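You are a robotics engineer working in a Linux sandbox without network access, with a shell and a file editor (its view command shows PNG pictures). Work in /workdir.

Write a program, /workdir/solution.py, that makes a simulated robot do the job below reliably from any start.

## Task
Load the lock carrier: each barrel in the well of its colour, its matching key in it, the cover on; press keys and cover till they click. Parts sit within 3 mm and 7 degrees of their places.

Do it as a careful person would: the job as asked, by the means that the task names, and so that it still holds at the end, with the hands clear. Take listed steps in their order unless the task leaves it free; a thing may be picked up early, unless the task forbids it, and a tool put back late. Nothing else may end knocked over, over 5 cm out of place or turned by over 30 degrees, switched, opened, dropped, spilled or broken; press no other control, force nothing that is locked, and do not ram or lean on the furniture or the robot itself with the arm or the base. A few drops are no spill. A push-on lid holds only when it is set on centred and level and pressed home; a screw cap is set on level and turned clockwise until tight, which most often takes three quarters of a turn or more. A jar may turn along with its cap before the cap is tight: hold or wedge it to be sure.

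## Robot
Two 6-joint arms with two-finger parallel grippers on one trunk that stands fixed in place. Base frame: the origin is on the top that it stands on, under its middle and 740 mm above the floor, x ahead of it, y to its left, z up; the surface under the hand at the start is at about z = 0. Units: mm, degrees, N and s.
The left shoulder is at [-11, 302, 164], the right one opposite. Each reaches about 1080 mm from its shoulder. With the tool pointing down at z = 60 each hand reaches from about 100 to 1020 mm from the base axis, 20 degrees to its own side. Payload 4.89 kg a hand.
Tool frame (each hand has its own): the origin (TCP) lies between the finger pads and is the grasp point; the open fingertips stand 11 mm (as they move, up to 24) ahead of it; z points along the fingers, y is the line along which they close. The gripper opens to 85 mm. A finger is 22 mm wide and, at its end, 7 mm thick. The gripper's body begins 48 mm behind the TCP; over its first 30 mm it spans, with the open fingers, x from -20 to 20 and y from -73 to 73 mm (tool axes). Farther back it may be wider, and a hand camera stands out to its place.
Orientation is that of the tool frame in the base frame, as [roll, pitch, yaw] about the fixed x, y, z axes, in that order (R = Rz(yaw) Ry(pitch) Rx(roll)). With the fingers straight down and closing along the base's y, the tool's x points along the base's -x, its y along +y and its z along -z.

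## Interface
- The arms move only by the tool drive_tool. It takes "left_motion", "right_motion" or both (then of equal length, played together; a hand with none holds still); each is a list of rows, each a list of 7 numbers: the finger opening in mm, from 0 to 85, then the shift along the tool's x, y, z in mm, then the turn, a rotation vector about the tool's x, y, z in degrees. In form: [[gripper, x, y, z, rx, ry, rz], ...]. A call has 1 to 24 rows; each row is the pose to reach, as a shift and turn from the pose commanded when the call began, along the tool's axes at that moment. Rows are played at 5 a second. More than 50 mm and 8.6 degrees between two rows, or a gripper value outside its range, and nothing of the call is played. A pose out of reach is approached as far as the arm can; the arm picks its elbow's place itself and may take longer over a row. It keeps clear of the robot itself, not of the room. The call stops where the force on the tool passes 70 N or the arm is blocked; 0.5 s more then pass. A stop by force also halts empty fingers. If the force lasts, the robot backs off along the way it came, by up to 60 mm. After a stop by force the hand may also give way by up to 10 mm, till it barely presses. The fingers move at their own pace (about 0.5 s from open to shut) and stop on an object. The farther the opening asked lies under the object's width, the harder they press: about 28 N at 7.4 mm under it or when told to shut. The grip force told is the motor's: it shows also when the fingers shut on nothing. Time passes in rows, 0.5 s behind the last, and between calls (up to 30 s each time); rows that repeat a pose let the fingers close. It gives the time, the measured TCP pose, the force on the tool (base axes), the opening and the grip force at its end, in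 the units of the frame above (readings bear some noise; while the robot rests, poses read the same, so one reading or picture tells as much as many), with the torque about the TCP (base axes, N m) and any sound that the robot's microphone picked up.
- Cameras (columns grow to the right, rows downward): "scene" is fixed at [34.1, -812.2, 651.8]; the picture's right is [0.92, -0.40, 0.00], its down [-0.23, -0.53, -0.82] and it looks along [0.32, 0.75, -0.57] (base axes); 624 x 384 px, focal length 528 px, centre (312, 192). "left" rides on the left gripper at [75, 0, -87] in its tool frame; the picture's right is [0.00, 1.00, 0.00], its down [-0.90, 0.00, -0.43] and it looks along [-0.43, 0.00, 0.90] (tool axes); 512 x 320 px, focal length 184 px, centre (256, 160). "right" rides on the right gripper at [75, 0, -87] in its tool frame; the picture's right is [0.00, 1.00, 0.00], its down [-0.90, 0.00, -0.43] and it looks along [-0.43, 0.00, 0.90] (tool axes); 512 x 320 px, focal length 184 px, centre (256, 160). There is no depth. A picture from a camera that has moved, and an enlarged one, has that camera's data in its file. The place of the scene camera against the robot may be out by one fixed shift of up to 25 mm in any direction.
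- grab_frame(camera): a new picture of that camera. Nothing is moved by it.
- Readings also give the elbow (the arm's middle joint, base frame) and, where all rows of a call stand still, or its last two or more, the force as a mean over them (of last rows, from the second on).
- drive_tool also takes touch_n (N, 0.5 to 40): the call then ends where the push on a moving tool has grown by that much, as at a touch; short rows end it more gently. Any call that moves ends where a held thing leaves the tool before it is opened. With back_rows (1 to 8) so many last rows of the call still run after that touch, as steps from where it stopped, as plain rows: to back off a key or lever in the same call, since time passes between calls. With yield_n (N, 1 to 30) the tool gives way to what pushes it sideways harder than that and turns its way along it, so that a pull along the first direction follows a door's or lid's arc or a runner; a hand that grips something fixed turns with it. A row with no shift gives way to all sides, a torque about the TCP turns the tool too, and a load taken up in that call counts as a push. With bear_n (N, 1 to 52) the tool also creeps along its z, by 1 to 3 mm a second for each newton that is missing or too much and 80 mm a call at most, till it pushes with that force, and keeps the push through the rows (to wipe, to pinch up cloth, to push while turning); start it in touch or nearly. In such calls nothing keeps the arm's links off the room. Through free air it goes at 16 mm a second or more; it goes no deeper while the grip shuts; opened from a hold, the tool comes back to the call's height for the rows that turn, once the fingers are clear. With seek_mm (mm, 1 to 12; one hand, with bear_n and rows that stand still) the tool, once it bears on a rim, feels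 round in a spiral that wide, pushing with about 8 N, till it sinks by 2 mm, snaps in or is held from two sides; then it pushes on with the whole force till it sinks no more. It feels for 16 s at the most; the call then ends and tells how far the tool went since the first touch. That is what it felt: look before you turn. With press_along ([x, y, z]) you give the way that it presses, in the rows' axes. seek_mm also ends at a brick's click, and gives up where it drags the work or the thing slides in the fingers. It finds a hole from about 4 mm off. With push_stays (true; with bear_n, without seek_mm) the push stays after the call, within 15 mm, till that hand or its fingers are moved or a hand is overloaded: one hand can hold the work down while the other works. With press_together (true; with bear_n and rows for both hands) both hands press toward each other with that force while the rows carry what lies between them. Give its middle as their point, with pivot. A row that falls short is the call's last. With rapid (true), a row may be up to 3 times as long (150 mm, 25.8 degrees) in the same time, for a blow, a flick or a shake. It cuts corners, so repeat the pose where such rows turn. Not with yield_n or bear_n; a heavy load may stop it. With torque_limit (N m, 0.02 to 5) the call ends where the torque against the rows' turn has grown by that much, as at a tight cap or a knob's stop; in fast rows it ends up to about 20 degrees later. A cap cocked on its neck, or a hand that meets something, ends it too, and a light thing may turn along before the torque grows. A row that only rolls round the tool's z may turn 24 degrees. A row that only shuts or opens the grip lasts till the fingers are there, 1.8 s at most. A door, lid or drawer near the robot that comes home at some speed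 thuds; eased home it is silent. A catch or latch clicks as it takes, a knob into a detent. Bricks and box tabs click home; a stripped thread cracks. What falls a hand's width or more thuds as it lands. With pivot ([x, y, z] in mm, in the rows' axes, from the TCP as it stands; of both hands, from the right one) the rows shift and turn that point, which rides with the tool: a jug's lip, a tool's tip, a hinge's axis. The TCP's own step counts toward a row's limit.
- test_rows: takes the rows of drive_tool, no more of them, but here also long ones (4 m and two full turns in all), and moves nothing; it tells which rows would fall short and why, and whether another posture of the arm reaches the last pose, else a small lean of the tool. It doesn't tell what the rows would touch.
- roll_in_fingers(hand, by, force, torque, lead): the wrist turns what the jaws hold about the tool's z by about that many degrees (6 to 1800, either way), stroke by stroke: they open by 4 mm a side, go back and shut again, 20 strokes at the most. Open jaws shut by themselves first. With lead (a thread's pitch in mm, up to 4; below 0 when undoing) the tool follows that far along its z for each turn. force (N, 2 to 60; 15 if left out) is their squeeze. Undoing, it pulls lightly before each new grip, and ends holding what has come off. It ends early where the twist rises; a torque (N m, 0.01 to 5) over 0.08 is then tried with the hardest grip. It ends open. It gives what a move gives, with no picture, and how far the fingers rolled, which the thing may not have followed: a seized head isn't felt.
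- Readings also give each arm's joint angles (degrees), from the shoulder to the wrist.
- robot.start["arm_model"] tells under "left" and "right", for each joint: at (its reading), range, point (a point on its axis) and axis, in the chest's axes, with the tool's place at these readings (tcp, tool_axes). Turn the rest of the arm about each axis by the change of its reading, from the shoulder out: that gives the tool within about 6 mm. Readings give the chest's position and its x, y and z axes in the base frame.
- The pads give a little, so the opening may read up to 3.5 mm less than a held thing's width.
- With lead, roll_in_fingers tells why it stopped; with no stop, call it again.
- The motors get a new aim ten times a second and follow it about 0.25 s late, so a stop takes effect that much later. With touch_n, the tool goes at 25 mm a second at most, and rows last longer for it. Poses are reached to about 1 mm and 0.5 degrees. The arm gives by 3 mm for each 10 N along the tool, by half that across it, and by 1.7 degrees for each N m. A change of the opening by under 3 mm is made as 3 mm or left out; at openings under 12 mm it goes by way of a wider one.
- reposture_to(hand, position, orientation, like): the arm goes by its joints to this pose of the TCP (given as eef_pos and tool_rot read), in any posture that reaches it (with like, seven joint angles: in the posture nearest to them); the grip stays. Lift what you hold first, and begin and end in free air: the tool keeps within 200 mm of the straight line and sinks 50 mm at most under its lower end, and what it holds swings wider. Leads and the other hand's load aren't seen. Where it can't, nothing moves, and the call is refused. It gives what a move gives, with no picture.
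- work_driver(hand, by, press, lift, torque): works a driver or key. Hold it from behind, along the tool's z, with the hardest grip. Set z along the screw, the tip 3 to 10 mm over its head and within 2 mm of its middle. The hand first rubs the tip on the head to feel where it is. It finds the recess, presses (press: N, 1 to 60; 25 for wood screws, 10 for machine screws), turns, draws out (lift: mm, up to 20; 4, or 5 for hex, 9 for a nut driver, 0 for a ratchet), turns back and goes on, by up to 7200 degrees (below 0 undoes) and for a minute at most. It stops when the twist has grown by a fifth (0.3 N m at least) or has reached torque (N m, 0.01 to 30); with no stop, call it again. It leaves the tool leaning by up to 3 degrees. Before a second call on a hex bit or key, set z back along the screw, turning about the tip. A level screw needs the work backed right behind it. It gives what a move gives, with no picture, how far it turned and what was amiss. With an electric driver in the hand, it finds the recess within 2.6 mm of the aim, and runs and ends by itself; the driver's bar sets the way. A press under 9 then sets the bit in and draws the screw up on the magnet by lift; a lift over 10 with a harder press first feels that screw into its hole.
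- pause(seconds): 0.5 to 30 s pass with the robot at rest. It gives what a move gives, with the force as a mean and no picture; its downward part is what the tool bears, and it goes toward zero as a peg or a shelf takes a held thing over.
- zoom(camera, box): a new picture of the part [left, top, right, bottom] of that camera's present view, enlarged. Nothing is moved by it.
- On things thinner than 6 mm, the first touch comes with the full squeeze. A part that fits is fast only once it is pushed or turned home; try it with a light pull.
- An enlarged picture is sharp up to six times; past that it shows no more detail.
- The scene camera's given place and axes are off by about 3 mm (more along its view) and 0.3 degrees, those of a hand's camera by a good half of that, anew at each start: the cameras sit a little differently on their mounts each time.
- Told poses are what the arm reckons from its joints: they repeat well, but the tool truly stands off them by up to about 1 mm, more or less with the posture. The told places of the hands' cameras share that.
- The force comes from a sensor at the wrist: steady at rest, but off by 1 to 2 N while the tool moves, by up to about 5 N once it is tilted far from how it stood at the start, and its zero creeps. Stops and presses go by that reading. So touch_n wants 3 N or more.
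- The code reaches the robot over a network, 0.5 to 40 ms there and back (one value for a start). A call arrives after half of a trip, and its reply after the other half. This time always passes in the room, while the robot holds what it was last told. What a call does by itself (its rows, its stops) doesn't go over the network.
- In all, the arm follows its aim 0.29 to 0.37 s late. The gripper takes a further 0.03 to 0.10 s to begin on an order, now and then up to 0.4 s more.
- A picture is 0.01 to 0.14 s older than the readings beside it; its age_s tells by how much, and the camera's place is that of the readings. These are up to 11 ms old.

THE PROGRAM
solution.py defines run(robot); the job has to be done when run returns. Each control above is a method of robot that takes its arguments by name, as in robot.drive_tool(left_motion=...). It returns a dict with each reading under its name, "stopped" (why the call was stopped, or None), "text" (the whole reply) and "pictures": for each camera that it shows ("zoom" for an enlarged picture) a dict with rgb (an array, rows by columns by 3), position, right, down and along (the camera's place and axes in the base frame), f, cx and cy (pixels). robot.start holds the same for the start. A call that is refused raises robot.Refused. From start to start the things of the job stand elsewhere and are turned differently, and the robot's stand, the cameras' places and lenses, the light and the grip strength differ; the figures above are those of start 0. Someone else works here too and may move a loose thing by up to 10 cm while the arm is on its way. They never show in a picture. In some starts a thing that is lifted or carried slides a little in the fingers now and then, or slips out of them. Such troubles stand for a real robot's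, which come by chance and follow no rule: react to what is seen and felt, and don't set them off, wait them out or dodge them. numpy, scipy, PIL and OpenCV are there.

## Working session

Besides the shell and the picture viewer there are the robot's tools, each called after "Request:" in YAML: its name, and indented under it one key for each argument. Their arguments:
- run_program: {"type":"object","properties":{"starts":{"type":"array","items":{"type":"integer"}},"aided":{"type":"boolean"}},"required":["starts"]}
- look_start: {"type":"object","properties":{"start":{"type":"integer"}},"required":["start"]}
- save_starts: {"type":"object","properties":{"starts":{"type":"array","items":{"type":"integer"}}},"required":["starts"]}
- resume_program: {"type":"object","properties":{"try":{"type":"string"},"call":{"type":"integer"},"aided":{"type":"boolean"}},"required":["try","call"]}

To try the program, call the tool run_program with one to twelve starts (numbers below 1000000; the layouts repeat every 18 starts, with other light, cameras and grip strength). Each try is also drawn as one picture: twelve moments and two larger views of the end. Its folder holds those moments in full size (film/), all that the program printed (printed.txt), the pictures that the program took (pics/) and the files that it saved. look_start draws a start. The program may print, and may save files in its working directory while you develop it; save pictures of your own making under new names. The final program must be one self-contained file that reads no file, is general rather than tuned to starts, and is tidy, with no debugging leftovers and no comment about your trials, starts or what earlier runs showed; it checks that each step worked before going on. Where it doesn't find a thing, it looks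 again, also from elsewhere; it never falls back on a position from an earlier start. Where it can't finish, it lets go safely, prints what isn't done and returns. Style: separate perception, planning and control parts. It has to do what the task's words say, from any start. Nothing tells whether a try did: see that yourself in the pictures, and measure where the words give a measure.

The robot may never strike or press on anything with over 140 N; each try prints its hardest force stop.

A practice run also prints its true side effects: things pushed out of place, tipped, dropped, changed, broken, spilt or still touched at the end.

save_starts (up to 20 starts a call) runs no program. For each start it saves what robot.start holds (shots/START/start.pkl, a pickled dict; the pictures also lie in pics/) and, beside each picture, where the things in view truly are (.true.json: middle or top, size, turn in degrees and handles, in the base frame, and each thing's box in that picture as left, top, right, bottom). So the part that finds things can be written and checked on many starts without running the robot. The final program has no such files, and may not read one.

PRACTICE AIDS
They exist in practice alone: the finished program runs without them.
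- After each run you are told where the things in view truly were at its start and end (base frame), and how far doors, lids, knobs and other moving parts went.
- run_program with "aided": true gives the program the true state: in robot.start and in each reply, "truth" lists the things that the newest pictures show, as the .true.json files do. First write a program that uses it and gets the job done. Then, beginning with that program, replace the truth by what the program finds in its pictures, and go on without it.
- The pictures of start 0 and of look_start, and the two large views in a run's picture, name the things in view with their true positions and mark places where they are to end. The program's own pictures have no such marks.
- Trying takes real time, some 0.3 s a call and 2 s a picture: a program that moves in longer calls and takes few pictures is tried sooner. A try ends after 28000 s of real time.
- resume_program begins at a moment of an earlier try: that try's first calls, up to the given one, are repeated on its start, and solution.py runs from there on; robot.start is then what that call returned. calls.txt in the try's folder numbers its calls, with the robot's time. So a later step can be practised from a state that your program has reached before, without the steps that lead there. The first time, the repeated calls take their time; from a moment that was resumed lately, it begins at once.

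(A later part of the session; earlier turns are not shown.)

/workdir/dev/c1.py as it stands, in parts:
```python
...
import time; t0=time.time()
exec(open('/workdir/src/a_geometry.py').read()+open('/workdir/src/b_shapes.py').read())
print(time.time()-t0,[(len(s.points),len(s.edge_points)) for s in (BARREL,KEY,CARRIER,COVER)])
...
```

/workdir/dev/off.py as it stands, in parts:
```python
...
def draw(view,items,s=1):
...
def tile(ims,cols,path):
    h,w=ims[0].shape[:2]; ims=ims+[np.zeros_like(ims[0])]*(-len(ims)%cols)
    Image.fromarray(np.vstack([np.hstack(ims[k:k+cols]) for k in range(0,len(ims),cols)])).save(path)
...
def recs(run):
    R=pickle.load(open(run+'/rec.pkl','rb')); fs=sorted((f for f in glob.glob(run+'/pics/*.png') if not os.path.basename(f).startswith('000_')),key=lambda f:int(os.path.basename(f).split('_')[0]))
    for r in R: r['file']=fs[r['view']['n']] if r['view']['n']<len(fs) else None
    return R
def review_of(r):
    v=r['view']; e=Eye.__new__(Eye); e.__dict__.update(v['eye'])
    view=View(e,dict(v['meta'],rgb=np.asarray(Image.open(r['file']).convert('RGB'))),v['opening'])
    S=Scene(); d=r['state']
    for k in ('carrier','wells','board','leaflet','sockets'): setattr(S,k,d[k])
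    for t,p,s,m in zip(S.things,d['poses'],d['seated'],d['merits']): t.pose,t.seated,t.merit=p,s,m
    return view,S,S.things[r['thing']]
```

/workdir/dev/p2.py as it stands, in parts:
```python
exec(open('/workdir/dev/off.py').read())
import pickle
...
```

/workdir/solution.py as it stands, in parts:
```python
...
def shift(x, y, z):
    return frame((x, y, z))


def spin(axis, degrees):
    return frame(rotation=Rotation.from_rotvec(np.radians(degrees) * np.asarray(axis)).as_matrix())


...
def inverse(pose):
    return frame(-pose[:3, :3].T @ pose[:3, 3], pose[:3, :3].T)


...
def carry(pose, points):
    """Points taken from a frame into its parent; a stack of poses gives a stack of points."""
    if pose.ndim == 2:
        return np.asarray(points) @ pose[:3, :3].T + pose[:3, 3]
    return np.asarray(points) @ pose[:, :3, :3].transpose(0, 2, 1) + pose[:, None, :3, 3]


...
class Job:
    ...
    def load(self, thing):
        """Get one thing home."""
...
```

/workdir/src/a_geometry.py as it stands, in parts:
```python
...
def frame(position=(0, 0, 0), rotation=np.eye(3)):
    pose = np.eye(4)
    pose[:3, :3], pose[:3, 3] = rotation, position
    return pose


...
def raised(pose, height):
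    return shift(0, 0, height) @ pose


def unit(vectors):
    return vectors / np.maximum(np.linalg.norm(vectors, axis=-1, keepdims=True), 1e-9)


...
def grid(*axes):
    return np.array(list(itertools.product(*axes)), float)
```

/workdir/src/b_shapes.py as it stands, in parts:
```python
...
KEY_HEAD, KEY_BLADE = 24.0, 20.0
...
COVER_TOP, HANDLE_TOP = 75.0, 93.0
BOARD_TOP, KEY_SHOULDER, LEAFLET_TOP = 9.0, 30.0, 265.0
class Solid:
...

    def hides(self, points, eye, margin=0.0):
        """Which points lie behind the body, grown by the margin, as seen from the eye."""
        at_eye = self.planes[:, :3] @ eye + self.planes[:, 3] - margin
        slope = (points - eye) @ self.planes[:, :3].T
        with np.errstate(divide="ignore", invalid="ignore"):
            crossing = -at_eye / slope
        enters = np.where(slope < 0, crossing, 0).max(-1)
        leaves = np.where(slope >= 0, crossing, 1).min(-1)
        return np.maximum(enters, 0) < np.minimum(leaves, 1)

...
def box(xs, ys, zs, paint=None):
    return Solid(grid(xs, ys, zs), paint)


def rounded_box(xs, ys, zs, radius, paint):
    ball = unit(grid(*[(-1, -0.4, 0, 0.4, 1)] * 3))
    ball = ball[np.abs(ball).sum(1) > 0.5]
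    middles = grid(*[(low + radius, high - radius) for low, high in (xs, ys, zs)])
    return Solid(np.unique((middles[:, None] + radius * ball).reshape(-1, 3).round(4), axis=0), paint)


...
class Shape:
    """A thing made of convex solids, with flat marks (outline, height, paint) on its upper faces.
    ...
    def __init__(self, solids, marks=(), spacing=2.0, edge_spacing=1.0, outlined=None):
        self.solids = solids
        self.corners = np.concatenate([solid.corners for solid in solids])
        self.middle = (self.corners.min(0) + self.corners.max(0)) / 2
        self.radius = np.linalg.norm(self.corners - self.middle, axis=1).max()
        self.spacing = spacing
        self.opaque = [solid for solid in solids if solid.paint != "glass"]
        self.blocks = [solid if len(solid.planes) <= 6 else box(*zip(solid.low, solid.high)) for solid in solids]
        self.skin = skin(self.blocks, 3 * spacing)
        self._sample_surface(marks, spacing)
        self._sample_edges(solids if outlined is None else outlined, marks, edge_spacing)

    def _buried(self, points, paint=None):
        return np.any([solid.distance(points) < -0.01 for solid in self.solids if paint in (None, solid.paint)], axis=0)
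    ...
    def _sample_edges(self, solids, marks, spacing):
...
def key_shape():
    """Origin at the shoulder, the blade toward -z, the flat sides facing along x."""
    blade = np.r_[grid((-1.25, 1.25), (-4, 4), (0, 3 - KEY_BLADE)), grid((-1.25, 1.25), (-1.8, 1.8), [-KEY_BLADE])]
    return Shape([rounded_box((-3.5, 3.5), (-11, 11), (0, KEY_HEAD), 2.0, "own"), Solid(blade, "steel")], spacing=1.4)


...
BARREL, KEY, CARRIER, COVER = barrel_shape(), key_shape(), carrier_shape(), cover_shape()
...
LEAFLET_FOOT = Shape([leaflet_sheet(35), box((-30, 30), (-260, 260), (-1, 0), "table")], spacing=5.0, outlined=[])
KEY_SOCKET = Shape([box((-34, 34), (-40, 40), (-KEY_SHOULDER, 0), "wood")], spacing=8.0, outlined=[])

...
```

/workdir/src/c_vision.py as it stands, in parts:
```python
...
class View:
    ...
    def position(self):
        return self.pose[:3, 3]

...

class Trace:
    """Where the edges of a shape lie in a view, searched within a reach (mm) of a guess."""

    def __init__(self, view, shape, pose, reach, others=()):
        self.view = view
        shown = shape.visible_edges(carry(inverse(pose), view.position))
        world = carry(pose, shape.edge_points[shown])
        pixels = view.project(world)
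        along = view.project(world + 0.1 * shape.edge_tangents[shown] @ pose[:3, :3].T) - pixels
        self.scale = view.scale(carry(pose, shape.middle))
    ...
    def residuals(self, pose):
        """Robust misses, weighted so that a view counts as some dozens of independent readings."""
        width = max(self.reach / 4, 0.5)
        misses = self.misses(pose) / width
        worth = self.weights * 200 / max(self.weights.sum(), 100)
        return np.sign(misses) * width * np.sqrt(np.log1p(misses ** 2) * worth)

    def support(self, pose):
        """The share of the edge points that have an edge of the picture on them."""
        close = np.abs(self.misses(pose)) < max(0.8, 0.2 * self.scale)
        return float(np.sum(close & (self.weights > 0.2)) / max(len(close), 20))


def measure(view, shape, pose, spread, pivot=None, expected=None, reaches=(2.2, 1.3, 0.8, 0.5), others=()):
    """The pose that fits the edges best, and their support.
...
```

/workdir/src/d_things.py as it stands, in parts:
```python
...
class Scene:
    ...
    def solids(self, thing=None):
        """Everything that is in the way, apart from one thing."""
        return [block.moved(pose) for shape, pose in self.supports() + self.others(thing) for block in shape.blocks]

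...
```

View /workdir/runs/016_start3/film.png

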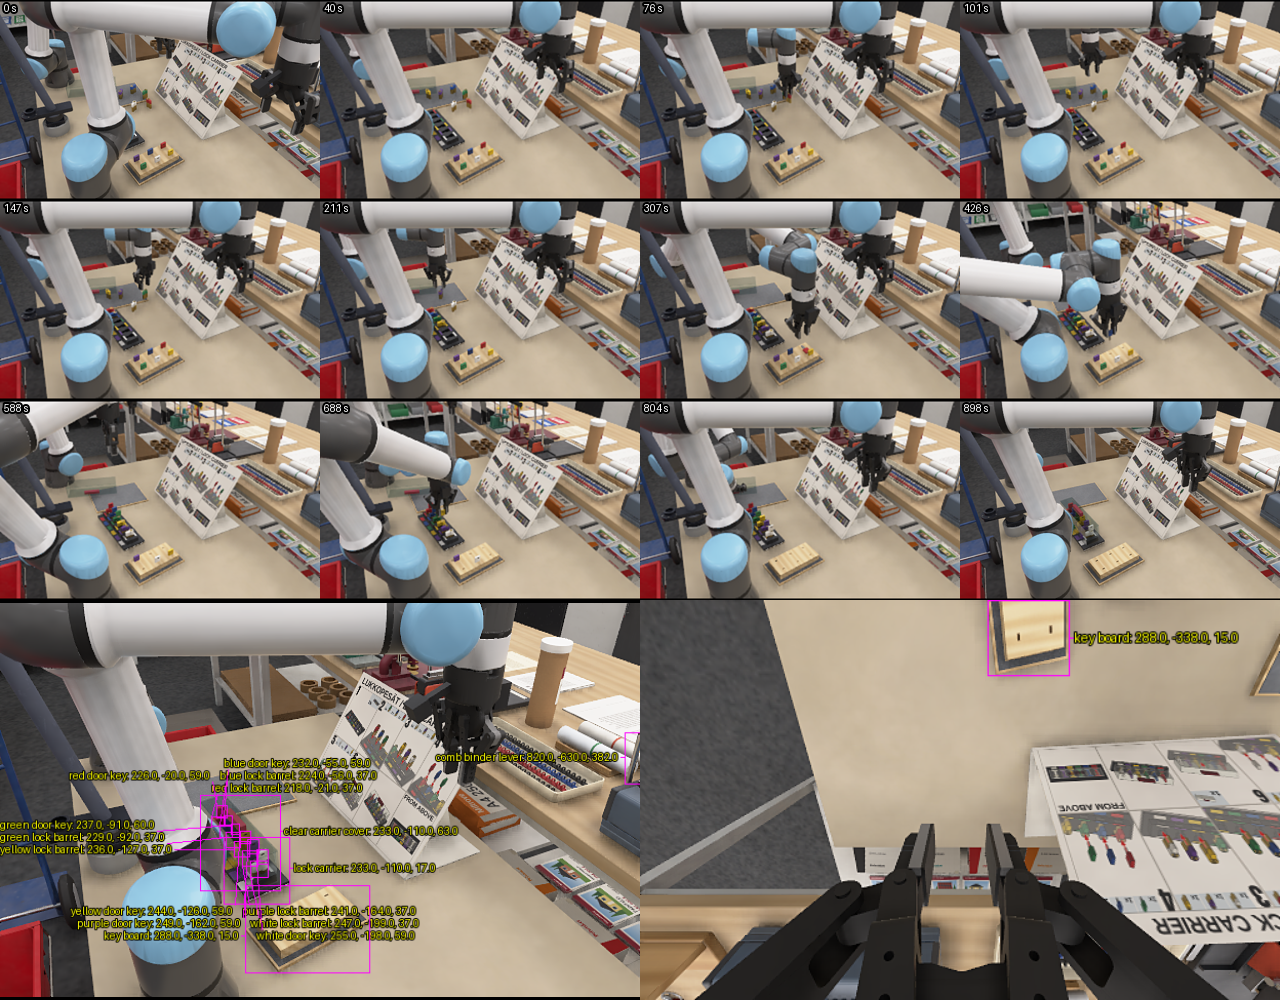

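```bash
cd /workdir; awk '/plan cover/{f=1} f' runs/016_start3/log.txt | grep -v "weak\|visited" | cut -c1-150 | head -60; echo; awk '/plan purple key/{f=1} f' runs/016_start10/log.txt | grep -v "weak\|visited" | cut -c1-150 | head -24
```

```text
[616 t780] plan cover left cost 12.7 w 70 home False tilt-in-thing 45 goal [300.0, 180.0, 9.0] tool lean 45 cpu 5.2
[623 t795]       recognise error [-0.5, -0.4, -0.8] lean 91/90
[623 t795]   place cover 0.78 [192.5, 214.6, 36.2] yaw -14 lean 91 seat -
[623 t795] plan cover left cost 10.3 w 70 home False tilt-in-thing 45 goal [300.0, 180.0, 9.0] tool lean 45 cpu 5.2
[625 t804]   feel False off [0.1, -0.1, 0.3] rot [-0.1, -0.1, 0.0] f [0.1, -1.2, 0.6] w 84.0 clicks 0
[626 t806]   grip 0 w 69.9 moved [0.3, 0.3, 0.4] f [1.0, -1.3, 1.5]
[631 t814]   held cover 0.84 [-0.1, -2.4, -1.0, -1.0, -0.2, 0.5]
[631 t814]       fit_held error [-0.6, -0.7, 0.2] lean 1/0
[631 t814]   onward left cost 2.2 w 70 home False tilt-in-thing 44 goal [300.0, 180.0, 9.0] tool lean 44
[633 t815]   held cover 0.73 [0.1, 0.6, 0.5, 0.1, -0.1, -1.2]
[633 t815]       fit_held error [-0.4, -0.2, 0.2] lean 0/0
[635 t819]   feel True off [-0.1, 0.1, 3.1] rot [-0.1, 0.1, 0.1] f [0.0, 0.1, -1.4] w 69.9 clicks 0
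[636 t820]   grip 77 w 77.2 moved [0.0, 0.0, 0.0] f [-0.5, -0.2, -1.6]
[638 t823] plan cover left cost 2.2 w 14 home True tilt-in-thing 0 goal [233.0, -111.0, 16.0] tool lean 0 cpu 0.5
[643 t828]       recognise error [-0.6, -0.9, -1.0] lean 0/0
[643 t828]   place cover 0.55 [300.4, 179.1, 55.0] yaw -180 lean 0 seat -
[643 t828] plan cover left cost 1.9 w 14 home True tilt-in-thing 0 goal [233.0, -111.0, 16.0] tool lean 0 cpu 0.5
[645 t833]   feel False off [-0.2, -0.0, -0.2] rot [0.0, -0.3, -0.2] f [0.5, -0.3, -0.3] w 28.1 clicks 0
[646 t834]   grip 0 w 14.0 moved [-0.2, -0.0, -0.2] f [0.2, -0.4, -0.8]
[651 t842]   held cover 0.45 [0.0, 0.5, -0.2, 0.5, -0.0, -0.0]
[651 t842]       fit_held error [-0.6, -0.7, 0.4] lean 0/0
[652 t842]   onward left cost 0.1 w 14 home True tilt-in-thing 0 goal [232.0, -111.0, 16.0] tool lean 0
[654 t845]   held cover 0.45 [-3.5, -0.6, 1.9, -0.2, 2.3, 0.4]
[654 t845]       fit_held error [-0.9, 1.6, 1.4] lean 2/0
[657 t848]   feel True off [0.5, 0.4, 27.5] rot [-0.1, 0.0, -0.1] f [1.4, -0.4, -2.8] w 14.0 clicks 0
[658 t853]   STOPPED stopped in row 6 (left hand): it sank and bears again, or is held from two sides; the commanded pose is now the measured one
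[658 t853]   press 8 {'seek_mm': 3} moved [-0.3, 0.9, -21.7] f [1.3, 0.1, -2.6] clicks 0
[659 t855]   press 14 {} moved [0.3, -0.5, -0.2] f [-0.9, 3.0, 11.5] clicks 0
[660 t856]   heard snap
[660 t856]   press 24 {} moved [-0.0, 0.0, -1.6] f [-3.8, 8.1, 22.5] clicks 1
[661 t858]   grip 21 w 21.3 moved [0.0, 0.1, 0.0] f [1.2, -0.1, -0.7]
[664 t861]       refit error [-1.0, 1.1, 1.2] lean 2/0
[664 t861]       refit error [-1.0, -0.4, -0.0] lean 1/0
[664 t861]   place cover 0.86 [232.0, -108.9, 64.2] yaw -81 lean 2 seat [-3.9, 0.1, 1.7, -0.2, 2.5, 0.2]
[664 t861] plan cover left cost 0.9 w 14 home True tilt-in-thing 0 goal [232.0, -111.0, 16.0] tool lean 0 cpu 0.5
[668 t863]       recognise error [-0.3, -1.1, -0.9] lean 0/0
[668 t863]   place cover 0.63 [232.7, -111.1, 62.1] yaw 99 lean 0 seat [-0.2, -0.6, -0.4, -0.0, -0.1, -0.2]
[668 t863] plan cover left cost 1.0 w 14 home True tilt-in-thing 0 goal [232.0, -111.0, 16.0] tool lean 0 cpu 0.5
[670 t867]   feel False off [0.3, 0.4, 0.8] rot [0.0, -0.3, -0.1] f [0.4, -1.1, -0.9] w 28.3 clicks 1
[671 t869]   grip 0 w 14.0 moved [-0.2, 0.1, 0.6] f [-1.8, -1.2, -0.6]
[672 t870]   heard pop
[676 t873]   held cover 0.47 [-1.5, -1.3, -0.6, -1.0, 1.0, 0.2]
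[676 t873]       fit_held error [1.0, -2.0, -1.6] lean 1/0
[677 t873]   onward left cost 0.1 w 14 home True tilt-in-thing 1 goal [232.0, -111.0, 16.0] tool lean 1
[679 t876]   held cover 0.52 [3.5, 1.3, 2.4, 0.7, -2.3, 0.3]
[679 t876]       fit_held error [-0.4, 1.1, 0.7] lean 3/1
[682 t878]   held cover 0.49 [2.5, 0.7, -1.3, 0.3, -6.6, -0.2]
[682 t878]       fit_held error [-0.8, -0.8, -0.3] lean 7/1
[685 t881]   held cover 0.45 [4.0, 1.0, 2.0, 0.9, -2.4, -0.1]
[685 t881]       fit_held error [-1.1, 0.9, 1.2] lean 3/6
[688 t885]   feel True off [0.1, -0.8, 9.4] rot [0.3, -0.4, 0.0] f [-0.2, -0.8, -3.4] w 14.0 clicks 1
[689 t887]   press 14 {} moved [1.2, -1.7, -4.4] f [-2.6, -1.5, 12.2] clicks 1
[690 t889]   heard snap
[690 t889]   press 24 {} moved [-0.6, -0.5, -1.2] f [-3.8, 1.0, 22.4] clicks 2
[691 t890]   grip 21 w 21.3 moved [-0.4, -0.3, -0.7] f [0.2, -0.2, -1.0]
[694 t893]       refit error [-0.6, -3.5, 0.8] lean 4/0
[694 t893]       refit error [-0.8, -0.4, -0.1] lean 0/0
[694 t893]   place cover 0.78 [232.2, -110.4, 62.9] yaw 99 lean 0 seat [0.4, -0.2, 0.4, 0.1, 0.0, 0.2]

[292 t386] plan purple key right cost 5.9 w 22 home True tilt-in-thing 15 goal [234.0, -171.0, 57.0] tool lean 15 cpu 0.3
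[296 t389]       recognise error [0.6, 1.4, 0.0] lean 0/0
[296 t389]   place purple key 0.44 [197.6, -307.6, 32.0] yaw -75 lean 0 seat -
[296 t389] plan purple key right cost 6.6 w 22 home True tilt-in-thing 30 goal [234.0, -171.0, 57.0] tool lean 30 cpu 0.3
[300 t392]       recognise error [-0.0, -0.7, -0.1] lean 0/0
[300 t392]   place purple key 0.39 [197.0, -309.7, 31.9] yaw 105 lean 0 seat -
[300 t392] plan purple key right cost 6.8 w 22 home True tilt-in-thing 30 goal [234.0, -171.0, 57.0] tool lean 30 cpu 0.3
[302 t396]   feel False off [0.5, 0.5, -0.4] rot [-0.0, 0.1, -0.1] f [-0.4, -1.1, 0.6] w 35.5 clicks 3
[303 t398]   grip 0 w 22.7 moved [0.3, 0.3, -0.2] f [-0.1, -1.4, 0.3]
[308 t405]   held purple key 0.51 [-0.0, 1.0, 0.7, 2.9, 1.2, -1.0]
[308 t405]       fit_held error [-1.2, 0.8, 0.6] lean 3/0
[309 t405]   onward right cost 3.2 w 22 home True tilt-in-thing 29 goal [235.0, -171.0, 57.0] tool lean 29
[311 t407]   held purple key 0.55 [0.2, 1.7, 1.2, 3.9, 1.8, -6.3]
[311 t407]       fit_held error [-2.2, 2.4, 1.7] lean 5/3
[314 t409]   held purple key 0.83 [3.0, -2.8, -7.2, -4.7, -4.0, -1.3]
[314 t409]       fit_held error [1.6, 0.2, -5.8] lean 6/8
[317 t412]   held purple key 0.74 [0.1, -0.1, 0.5, -0.9, 0.2, -0.1]
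[317 t412]       fit_held error [0.4, 0.7, -6.3] lean 1/2
[320 t415]   feel True off [0.3, 0.2, 1.9] rot [0.2, -0.1, 0.2] f [-0.8, -0.1, 0.0] w 22.7 clicks 3
[321 t417]   heard snap
[321 t417]   press 14 {} moved [0.4, 0.2, -5.3] f [-0.3, -1.1, 14.7] clicks 4
[322 t419]   grip 29 w 29.1 moved [0.0, 0.0, 0.0] f [0.0, 0.3, 0.5]
[325 t422]       refit error [-0.0, -0.4, -6.0] lean 1/1
[325 t422]       refit error [0.8, -0.3, 0.3] lean 0/1
```

```bash
cd /workdir; cat > dev/v1.py <<'E'
exec(open('/workdir/dev/off.py').read())
R=recs(sys.argv[1]); calls=[int(x) for x in sys.argv[2:]]; ims=[]
for c in calls:
    r=[r for r in R if r['view']['call']==c][-1]; view,S,t=review_of(r)
    im=draw(view,[(t.shape,r['fit'][1])]); 
    if r['what']!='recognise':
        g=draw(view,[(t.shape,r['arg'])]); m=(g==(255,0,255)).all(-1); im[m]=(0,255,255)
    cv2.putText(im,'%d %s %.2f'%(c,r['what'],r['fit'][0]),(4,14),0,.5,(255,255,255),1); ims.append(im)
tile(ims,3,'/tmp/m.png')
E
python dev/v1.py runs/016_start3 210 213 278 327 330 424 303 306 546
```

```text
(no output)
```

View /tmp/m.png

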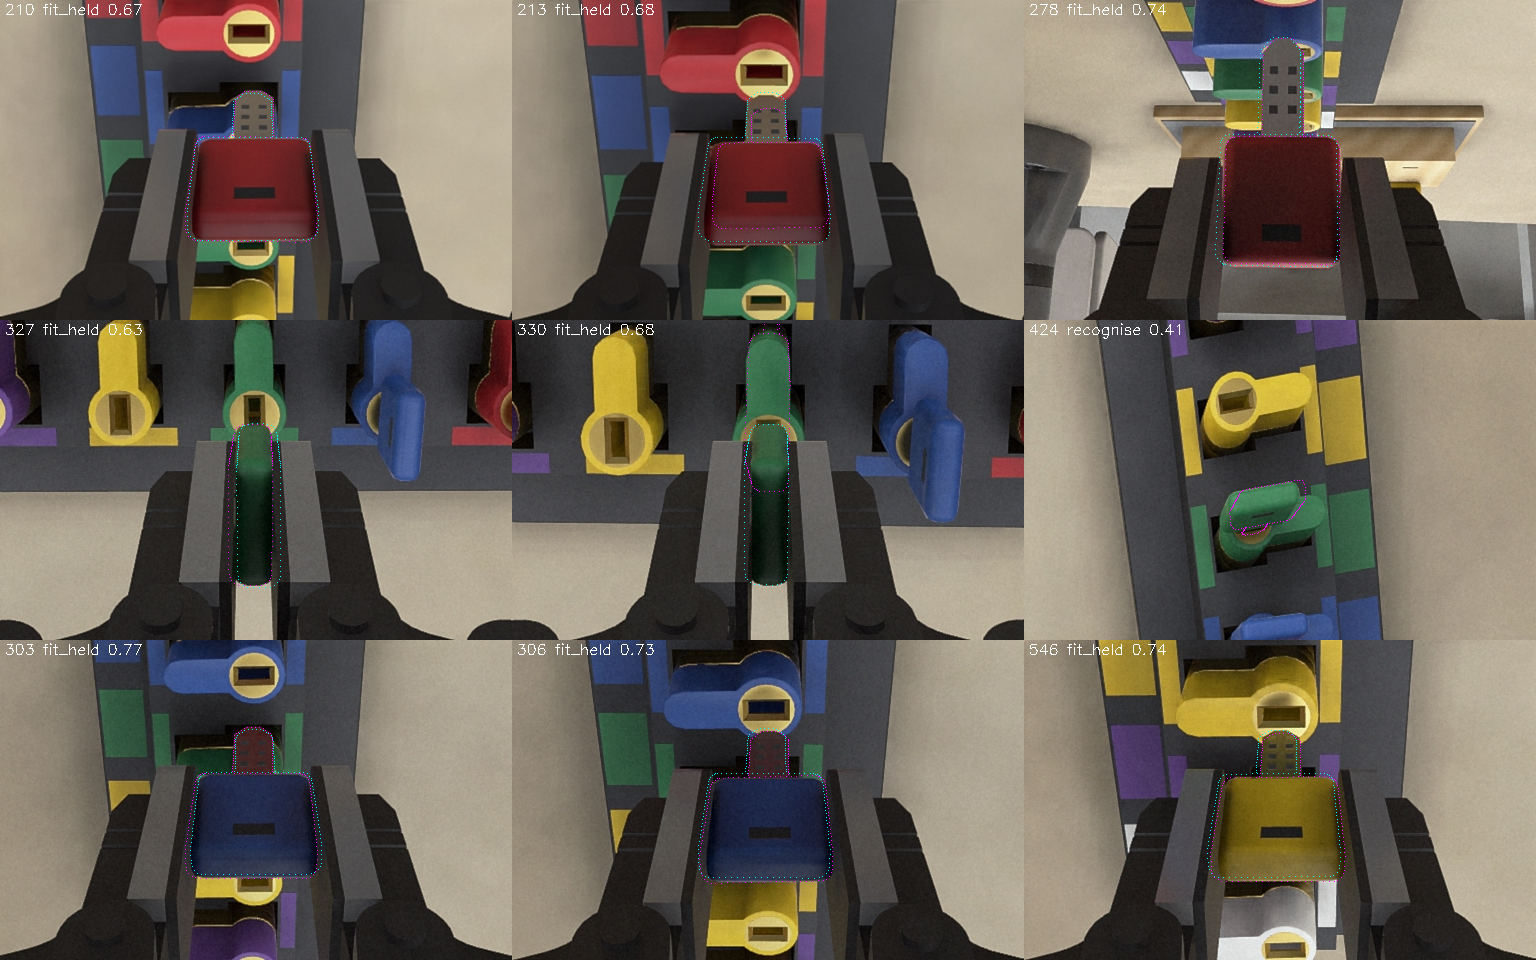

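```bash
cd /workdir; ls -l --time-style=full-iso runs/016_start3/{solution.py,log.txt,film.png} runs/016_start10/{solution.py,log.txt,film.png} | cut -c30-; cat > /tmp/k.py <<'E'
exec(open('/workdir/dev/off.py').read())
R=recs('runs/016_start3')
for r in R[::-1]:
    tr=r['view']['truth']; kb=[t for t in tr if t['name']=='key board']
    if kb: print(kb[0]); break
L=json.load(open('dev/layouts.json'))
for k,d in L.items():
    if 'key board' in d:
        b=d['key board']; P=inverse(shift(*b['centre'])@spin(Z,b['yaw']))
        print(k,b['size'],[(n.split()[0],carry(P,v['centre'])[:2].round().tolist(),v['yaw']-b['yaw']) for n,v in d.items() if 'door key' in n])
rs=[r for r in R if r['what']=='recognise' and r['thing']>5 and r['thing']<12]
print([(r['view']['call'],r['file'][-12:]) for r in rs[:8]])
E
python /tmp/k.py; ls runs/016_start3/pics/*_left.png | head -12 | xargs -n1 basename | tr '\n' ' '
```

```text
429 1970-01-01 00:00:00.000000000 +0000 runs/016_start10/film.png
351 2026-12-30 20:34:13.166849769 +0000 runs/016_start10/log.txt
747 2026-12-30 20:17:54.146717543 +0000 runs/016_start10/solution.py
051 1970-01-01 00:00:00.000000000 +0000 runs/016_start3/film.png
183 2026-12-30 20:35:11.003585251 +0000 runs/016_start3/log.txt
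747 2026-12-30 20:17:54.146858133 +0000 runs/016_start3/solution.py
{'name': 'key board', 'centre': [288.0, -338.0, 15.0], 'size': [110.0, 190.0, 30.0], 'yaw': -79.0, 'tilt': 0, 'foot_top_z': [0.0, 30.0]}
5 [110.0, 190.0, 30.0] [('red', [-22.0, 56.0], 0.0), ('blue', [-22.0, -0.0], 0.0), ('green', [22.0, -56.0], 0.0), ('yellow', [22.0, 56.0], 0.0), ('purple', [-22.0, -56.0], 0.0), ('white', [22.0, 0.0], 0.0)]
17 [110.0, 190.0, 30.0] [('red', [-22.0, 55.0], 0.0), ('blue', [-21.0, -1.0], 0.0), ('green', [23.0, -56.0], 0.0), ('yellow', [22.0, 55.0], 0.0), ('white', [23.0, 0.0], 0.0), ('purple', [-21.0, -56.0], 0.0)]
2 [110.0, 190.0, 30.0] [('red', [-22.0, 56.0], 0.0), ('blue', [-22.0, 0.0], 0.0), ('yellow', [22.0, 57.0], 0.0), ('purple', [-22.0, -56.0], 0.0), ('white', [22.0, 1.0], 0.0), ('green', [22.0, -55.0], 0.0)]
11 [110.0, 190.0, 30.0] [('red', [-22.0, 56.0], 0.0), ('blue', [-22.0, 0.0], 0.0), ('green', [22.0, -56.0], 0.0), ('yellow', [22.0, 56.0], 0.0), ('purple', [-22.0, -56.0], 0.0), ('white', [21.0, -0.0], 0.0)]
13 [110.0, 190.0, 30.0] [('red', [-22.0, 56.0], 0.0), ('blue', [-21.0, 0.0], 0.0), ('green', [23.0, -56.0], 0.0), ('yellow', [22.0, 56.0], 0.0), ('purple', [-21.0, -56.0], 0.0), ('white', [22.0, -0.0], 0.0)]
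14 [110.0, 190.0, 30.0] [('red', [-22.0, 56.0], 0.0), ('blue', [-23.0, 0.0], 0.0), ('green', [21.0, -57.0], 0.0), ('yellow', [22.0, 56.0], 0.0), ('purple', [-23.0, -56.0], 0.0), ('white', [22.0, -1.0], 0.0)]
7 [110.0, 190.0, 30.0] [('red', [-22.0, 56.0], 0.0), ('blue', [-22.0, 0.0], 0.0), ('green', [22.0, -56.0], 0.0), ('yellow', [22.0, 56.0], 0.0), ('purple', [-22.0, -56.0], 0.0), ('white', [22.0, -0.0], 0.0)]
0 [110.0, 190.0, 30.0] [('red', [-22.0, 56.0], 0.0), ('blue', [-22.0, -0.0], 0.0), ('green', [22.0, -55.0], 0.0), ('yellow', [22.0, 56.0], 0.0), ('purple', [-22.0, -55.0], 0.0), ('white', [23.0, -0.0], 0.0)]
16 [110.0, 190.0, 30.0] [('red', [-22.0, 56.0], 0.0), ('blue', [-22.0, -0.0], 0.0), ('green', [22.0, -56.0], 0.0), ('yellow', [23.0, 56.0], 0.0), ('purple', [-22.0, -56.0], 0.0), ('white', [22.0, -1.0], 0.0)]
[(23, '027_zoom.png'), (24, '028_zoom.png'), (25, '029_zoom.png'), (26, '030_zoom.png'), (28, '033_zoom.png'), (29, '034_zoom.png'), (35, '041_zoom.png'), (41, '048_zoom.png')]
000_left.png 008_left.png 013_left.png 025_left.png 038_left.png 046_left.png 061_left.png 094_left.png 127_left.png 153_left.png 181_left.png 208_left.png 
```

```bash
cd /workdir; cp -r src /tmp/src_016; cat > dev/ed.py <<'E'
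def sub(p,a,b):
    p='/workdir/'+p; s=open(p).read(); assert s.count(a)==1,(p,a,s.count(a)); open(p,'w').write(s.replace(a,b))
def span(p,a,b,new):
    "replace from the start of a up to (not including) b"
    p='/workdir/'+p; s=open(p).read(); assert s.count(a)==1,(p,a,s.count(a)); i=s.index(a); j=len(s) if b is None else s.index(b,i); open(p,'w').write(s[:i]+new+s[j:])
E
python - <<'E'
exec(open('/workdir/dev/ed.py').read())
p='src/b_shapes.py'
sub(p,'''    def hides(self, points, eye''','''    def top(self, points, margin=0.0):
        """The height of the body, grown sideways by the margin, over or under points; 0 beside it."""
        upward = np.where(np.abs(self.planes[:, 2]) < 1e-4, 1e-6, self.planes[:, 2])
        grown = self.planes[:, 3] - margin * np.hypot(*self.planes[:, :2].T)
        limits = -(points[..., :2] @ self.planes[:, :2].T + grown) / upward
        highest, lowest = limits[..., upward > 0].min(-1), limits[..., upward < 0].max(-1)
        return np.where(highest > lowest, highest, 0.0)

    def hides(self, points, eye''')
sub(p,'''        self._sample_edges(solids if outlined is None else outlined, marks, edge_spacing)
''','''        self._sample_edges(solids if outlined is None else outlined, marks, edge_spacing)
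        self.probes = np.r_[self.corners[(grid(*[(-1, 0, 1)] * 3) @ self.corners.T).argmax(1)], self.points[:100]]
''')
sub(p,'''        self.radius = np.linalg.norm(self.corners - self.middle, axis=1).max()
''','')
sub(p,'''KEY_SOCKET = Shape([box((-34, 34), (-40, 40), (-KEY_SHOULDER, 0), "wood")], spacing=8.0, outlined=[])''',
'''KEY_SOCKET = Shape([box((-22.5, 22.5), (-28.5, 28.5), (-KEY_SHOULDER, 0), "wood"),
                    box((-33, 33), (-39, 39), (-KEY_SHOULDER, BOARD_TOP - KEY_SHOULDER), "wood")], spacing=8.0, outlined=[])''')
p='src/c_vision.py'
span(p,'''        """Robust misses, weighted''','''    def support''','''        """Robust misses in units of their likely error. A whole view counts as a few independent readings."""
        width = max(self.reach / 4, 0.5)
        misses = self.misses(pose) / width
        worth = self.weights * READINGS_PER_VIEW / max(self.weights.sum(), 60)
        return np.sign(misses) * np.sqrt(np.log1p(misses ** 2) * worth) * width / max(EDGE_ERROR * self.scale, 0.35)

''')
sub(p,'''class Trace:
''','''READINGS_PER_VIEW, EDGE_ERROR = 16, 0.2


class Trace:
''')
E
cat > dev/t7.py <<'E'
# key size from recorded views at rest in sockets
exec(open('/workdir/dev/off.py').read())
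data=[]
for run in ('runs/016_start3','runs/016_start10'):
    for r in recs(run):
        if r['what']=='recognise' and 6<=r['thing']<12 and r['true'] and r['true']['centre'][2]==32 and r['true']['tilt']==0 and r['fit'][0]>0.4 and np.linalg.norm(carry(r['fit'][1],KEY.middle)-r['true']['centre'])<4:
            view,S,t=review_of(r); 
            if view.position[2]<260: data.append((view,r))
print(len(data))
for w,h,th,rad in [(22,24,7,2),(22,24,7,2.5),(22,24,7,3),(21.6,23.8,6.8,2),(22,24,7,1.5)]:
    blade=KEY.solids[1]; sh=Shape([rounded_box((-th/2,th/2),(-w/2,w/2),(0,h),rad,'own'),blade],spacing=1.4)
    out=[]
    for view,r in data:
        T=shift(*r['true']['centre'][:2],30)@spin(Z,r['true']['yaw']); others=[(KEY_SOCKET,raised(T,-2))]
        a,s=measure(view,sh,T,(4,4,0.15,.2,.2,8),others=others); b,s2=measure(view,sh,T,(4,4,9,.2,.2,8),others=others)
        d=unit((view.position-T[:3,3])*(1,1,0)); e=a[:3,3]-T[:3,3]
        out.append((e@d,e@np.cross(Z,d),e[2],s,b[2,3]-30,s2))
    print(w,h,th,rad,np.mean(out,0).round(2),np.std(out,0).round(2))
E
python dev/t7.py
```

```text
12
22 24 7 2 [-0.18  0.26 -0.03  0.57 -4.58  0.98] [0.65 0.42 0.01 0.09 0.61 0.06]
22 24 7 2.5 [-0.11  0.29 -0.03  0.89 -2.79  0.97] [0.66 0.42 0.01 0.09 0.64 0.06]
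22 24 7 3 [-0.11  0.32 -0.01  0.97 -0.32  0.97] [0.66 0.43 0.01 0.04 0.92 0.04]
21.6 23.8 6.8 2 [-0.12  0.34 -0.02  0.92 -1.72  0.96] [0.67 0.43 0.01 0.07 0.6  0.04]
22 24 7 1.5 [-0.21  0.25 -0.02  0.49 -5.8   0.91] [0.72 0.46 0.01 0.08 1.05 0.07]
```

```bash
cd /workdir; python - <<'E'
exec(open('/workdir/dev/ed.py').read())
sub('src/b_shapes.py','(0, KEY_HEAD), 2.0, "own")','(0, KEY_HEAD), 3.0, "own")')
E
cat > dev/t8.py <<'E'
exec(open('/workdir/dev/off.py').read())
cov=[];bar=[]
for run in ('runs/016_start3','runs/016_start10'):
    for r in recs(run):
        if not r['true'] or r['fit'][1] is None or r['fit'][0]<0.4: continue
        if r['thing']==12 and r['what']!='fit_held': cov.append((review_of(r)[0],r))
        if r['thing']<6 and r['what']!='fit_held':
            v=review_of(r)[0]
            if v.position[2]<260: bar.append((v,r))
print(len(cov),len(bar))
def test(sh,data):
    out=[]
    for view,r in data:
        t=r['true']; R=spin(Z,t['yaw'])@spin(X,t['tilt']); T=frame(t['centre'])@R@frame(-sh.middle)
        if sh.middle[2]<30: T[2,3]=round(T[2,3]-0.4)
        a,s=measure(view,sh,T,(4,4,0.15,.2,.2,8)); b,s2=measure(view,sh,T,(4,4,9,.2,.2,8))
        d=unit((view.position-T[:3,3])*(1,1,0)); e=carry(a,sh.middle)-carry(T,sh.middle)
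        out.append((e@d,e@np.cross(Z,d),e[2],s,b[2,3]-T[2,3],s2))
    return np.mean(out,0).round(2),np.std(out,0).round(2)
print('barrel',*test(BARREL,bar))
for rad in (2,3,4,5):
    h=rounded_box((-35,35),(-7,7),(COVER_TOP,HANDLE_TOP),rad,'own'); sh=Shape([h,COVER.solids[1]],spacing=2.5,edge_spacing=1.5,outlined=[h]); print(rad,*test(sh,cov))
E
python dev/t8.py
```

```text
10 37
barrel [0.08 0.33 0.   0.8  0.38 0.81] [0.66 0.52 0.01 0.06 0.67 0.06]
2 [-0.06  0.05 -0.02  0.68 -6.4   0.84] [0.43 0.75 0.02 0.15 6.27 0.11]
3 [-0.15  0.02 -0.01  0.82 -4.    0.87] [0.44 0.73 0.02 0.16 6.02 0.12]
4 [-0.15 -0.07  0.    0.78 -1.67  0.84] [0.63 0.8  0.02 0.13 6.16 0.11]
5 [-0.1  -0.15  0.01  0.73  1.07  0.79] [0.82 0.82 0.01 0.14 5.38 0.1 ]
```

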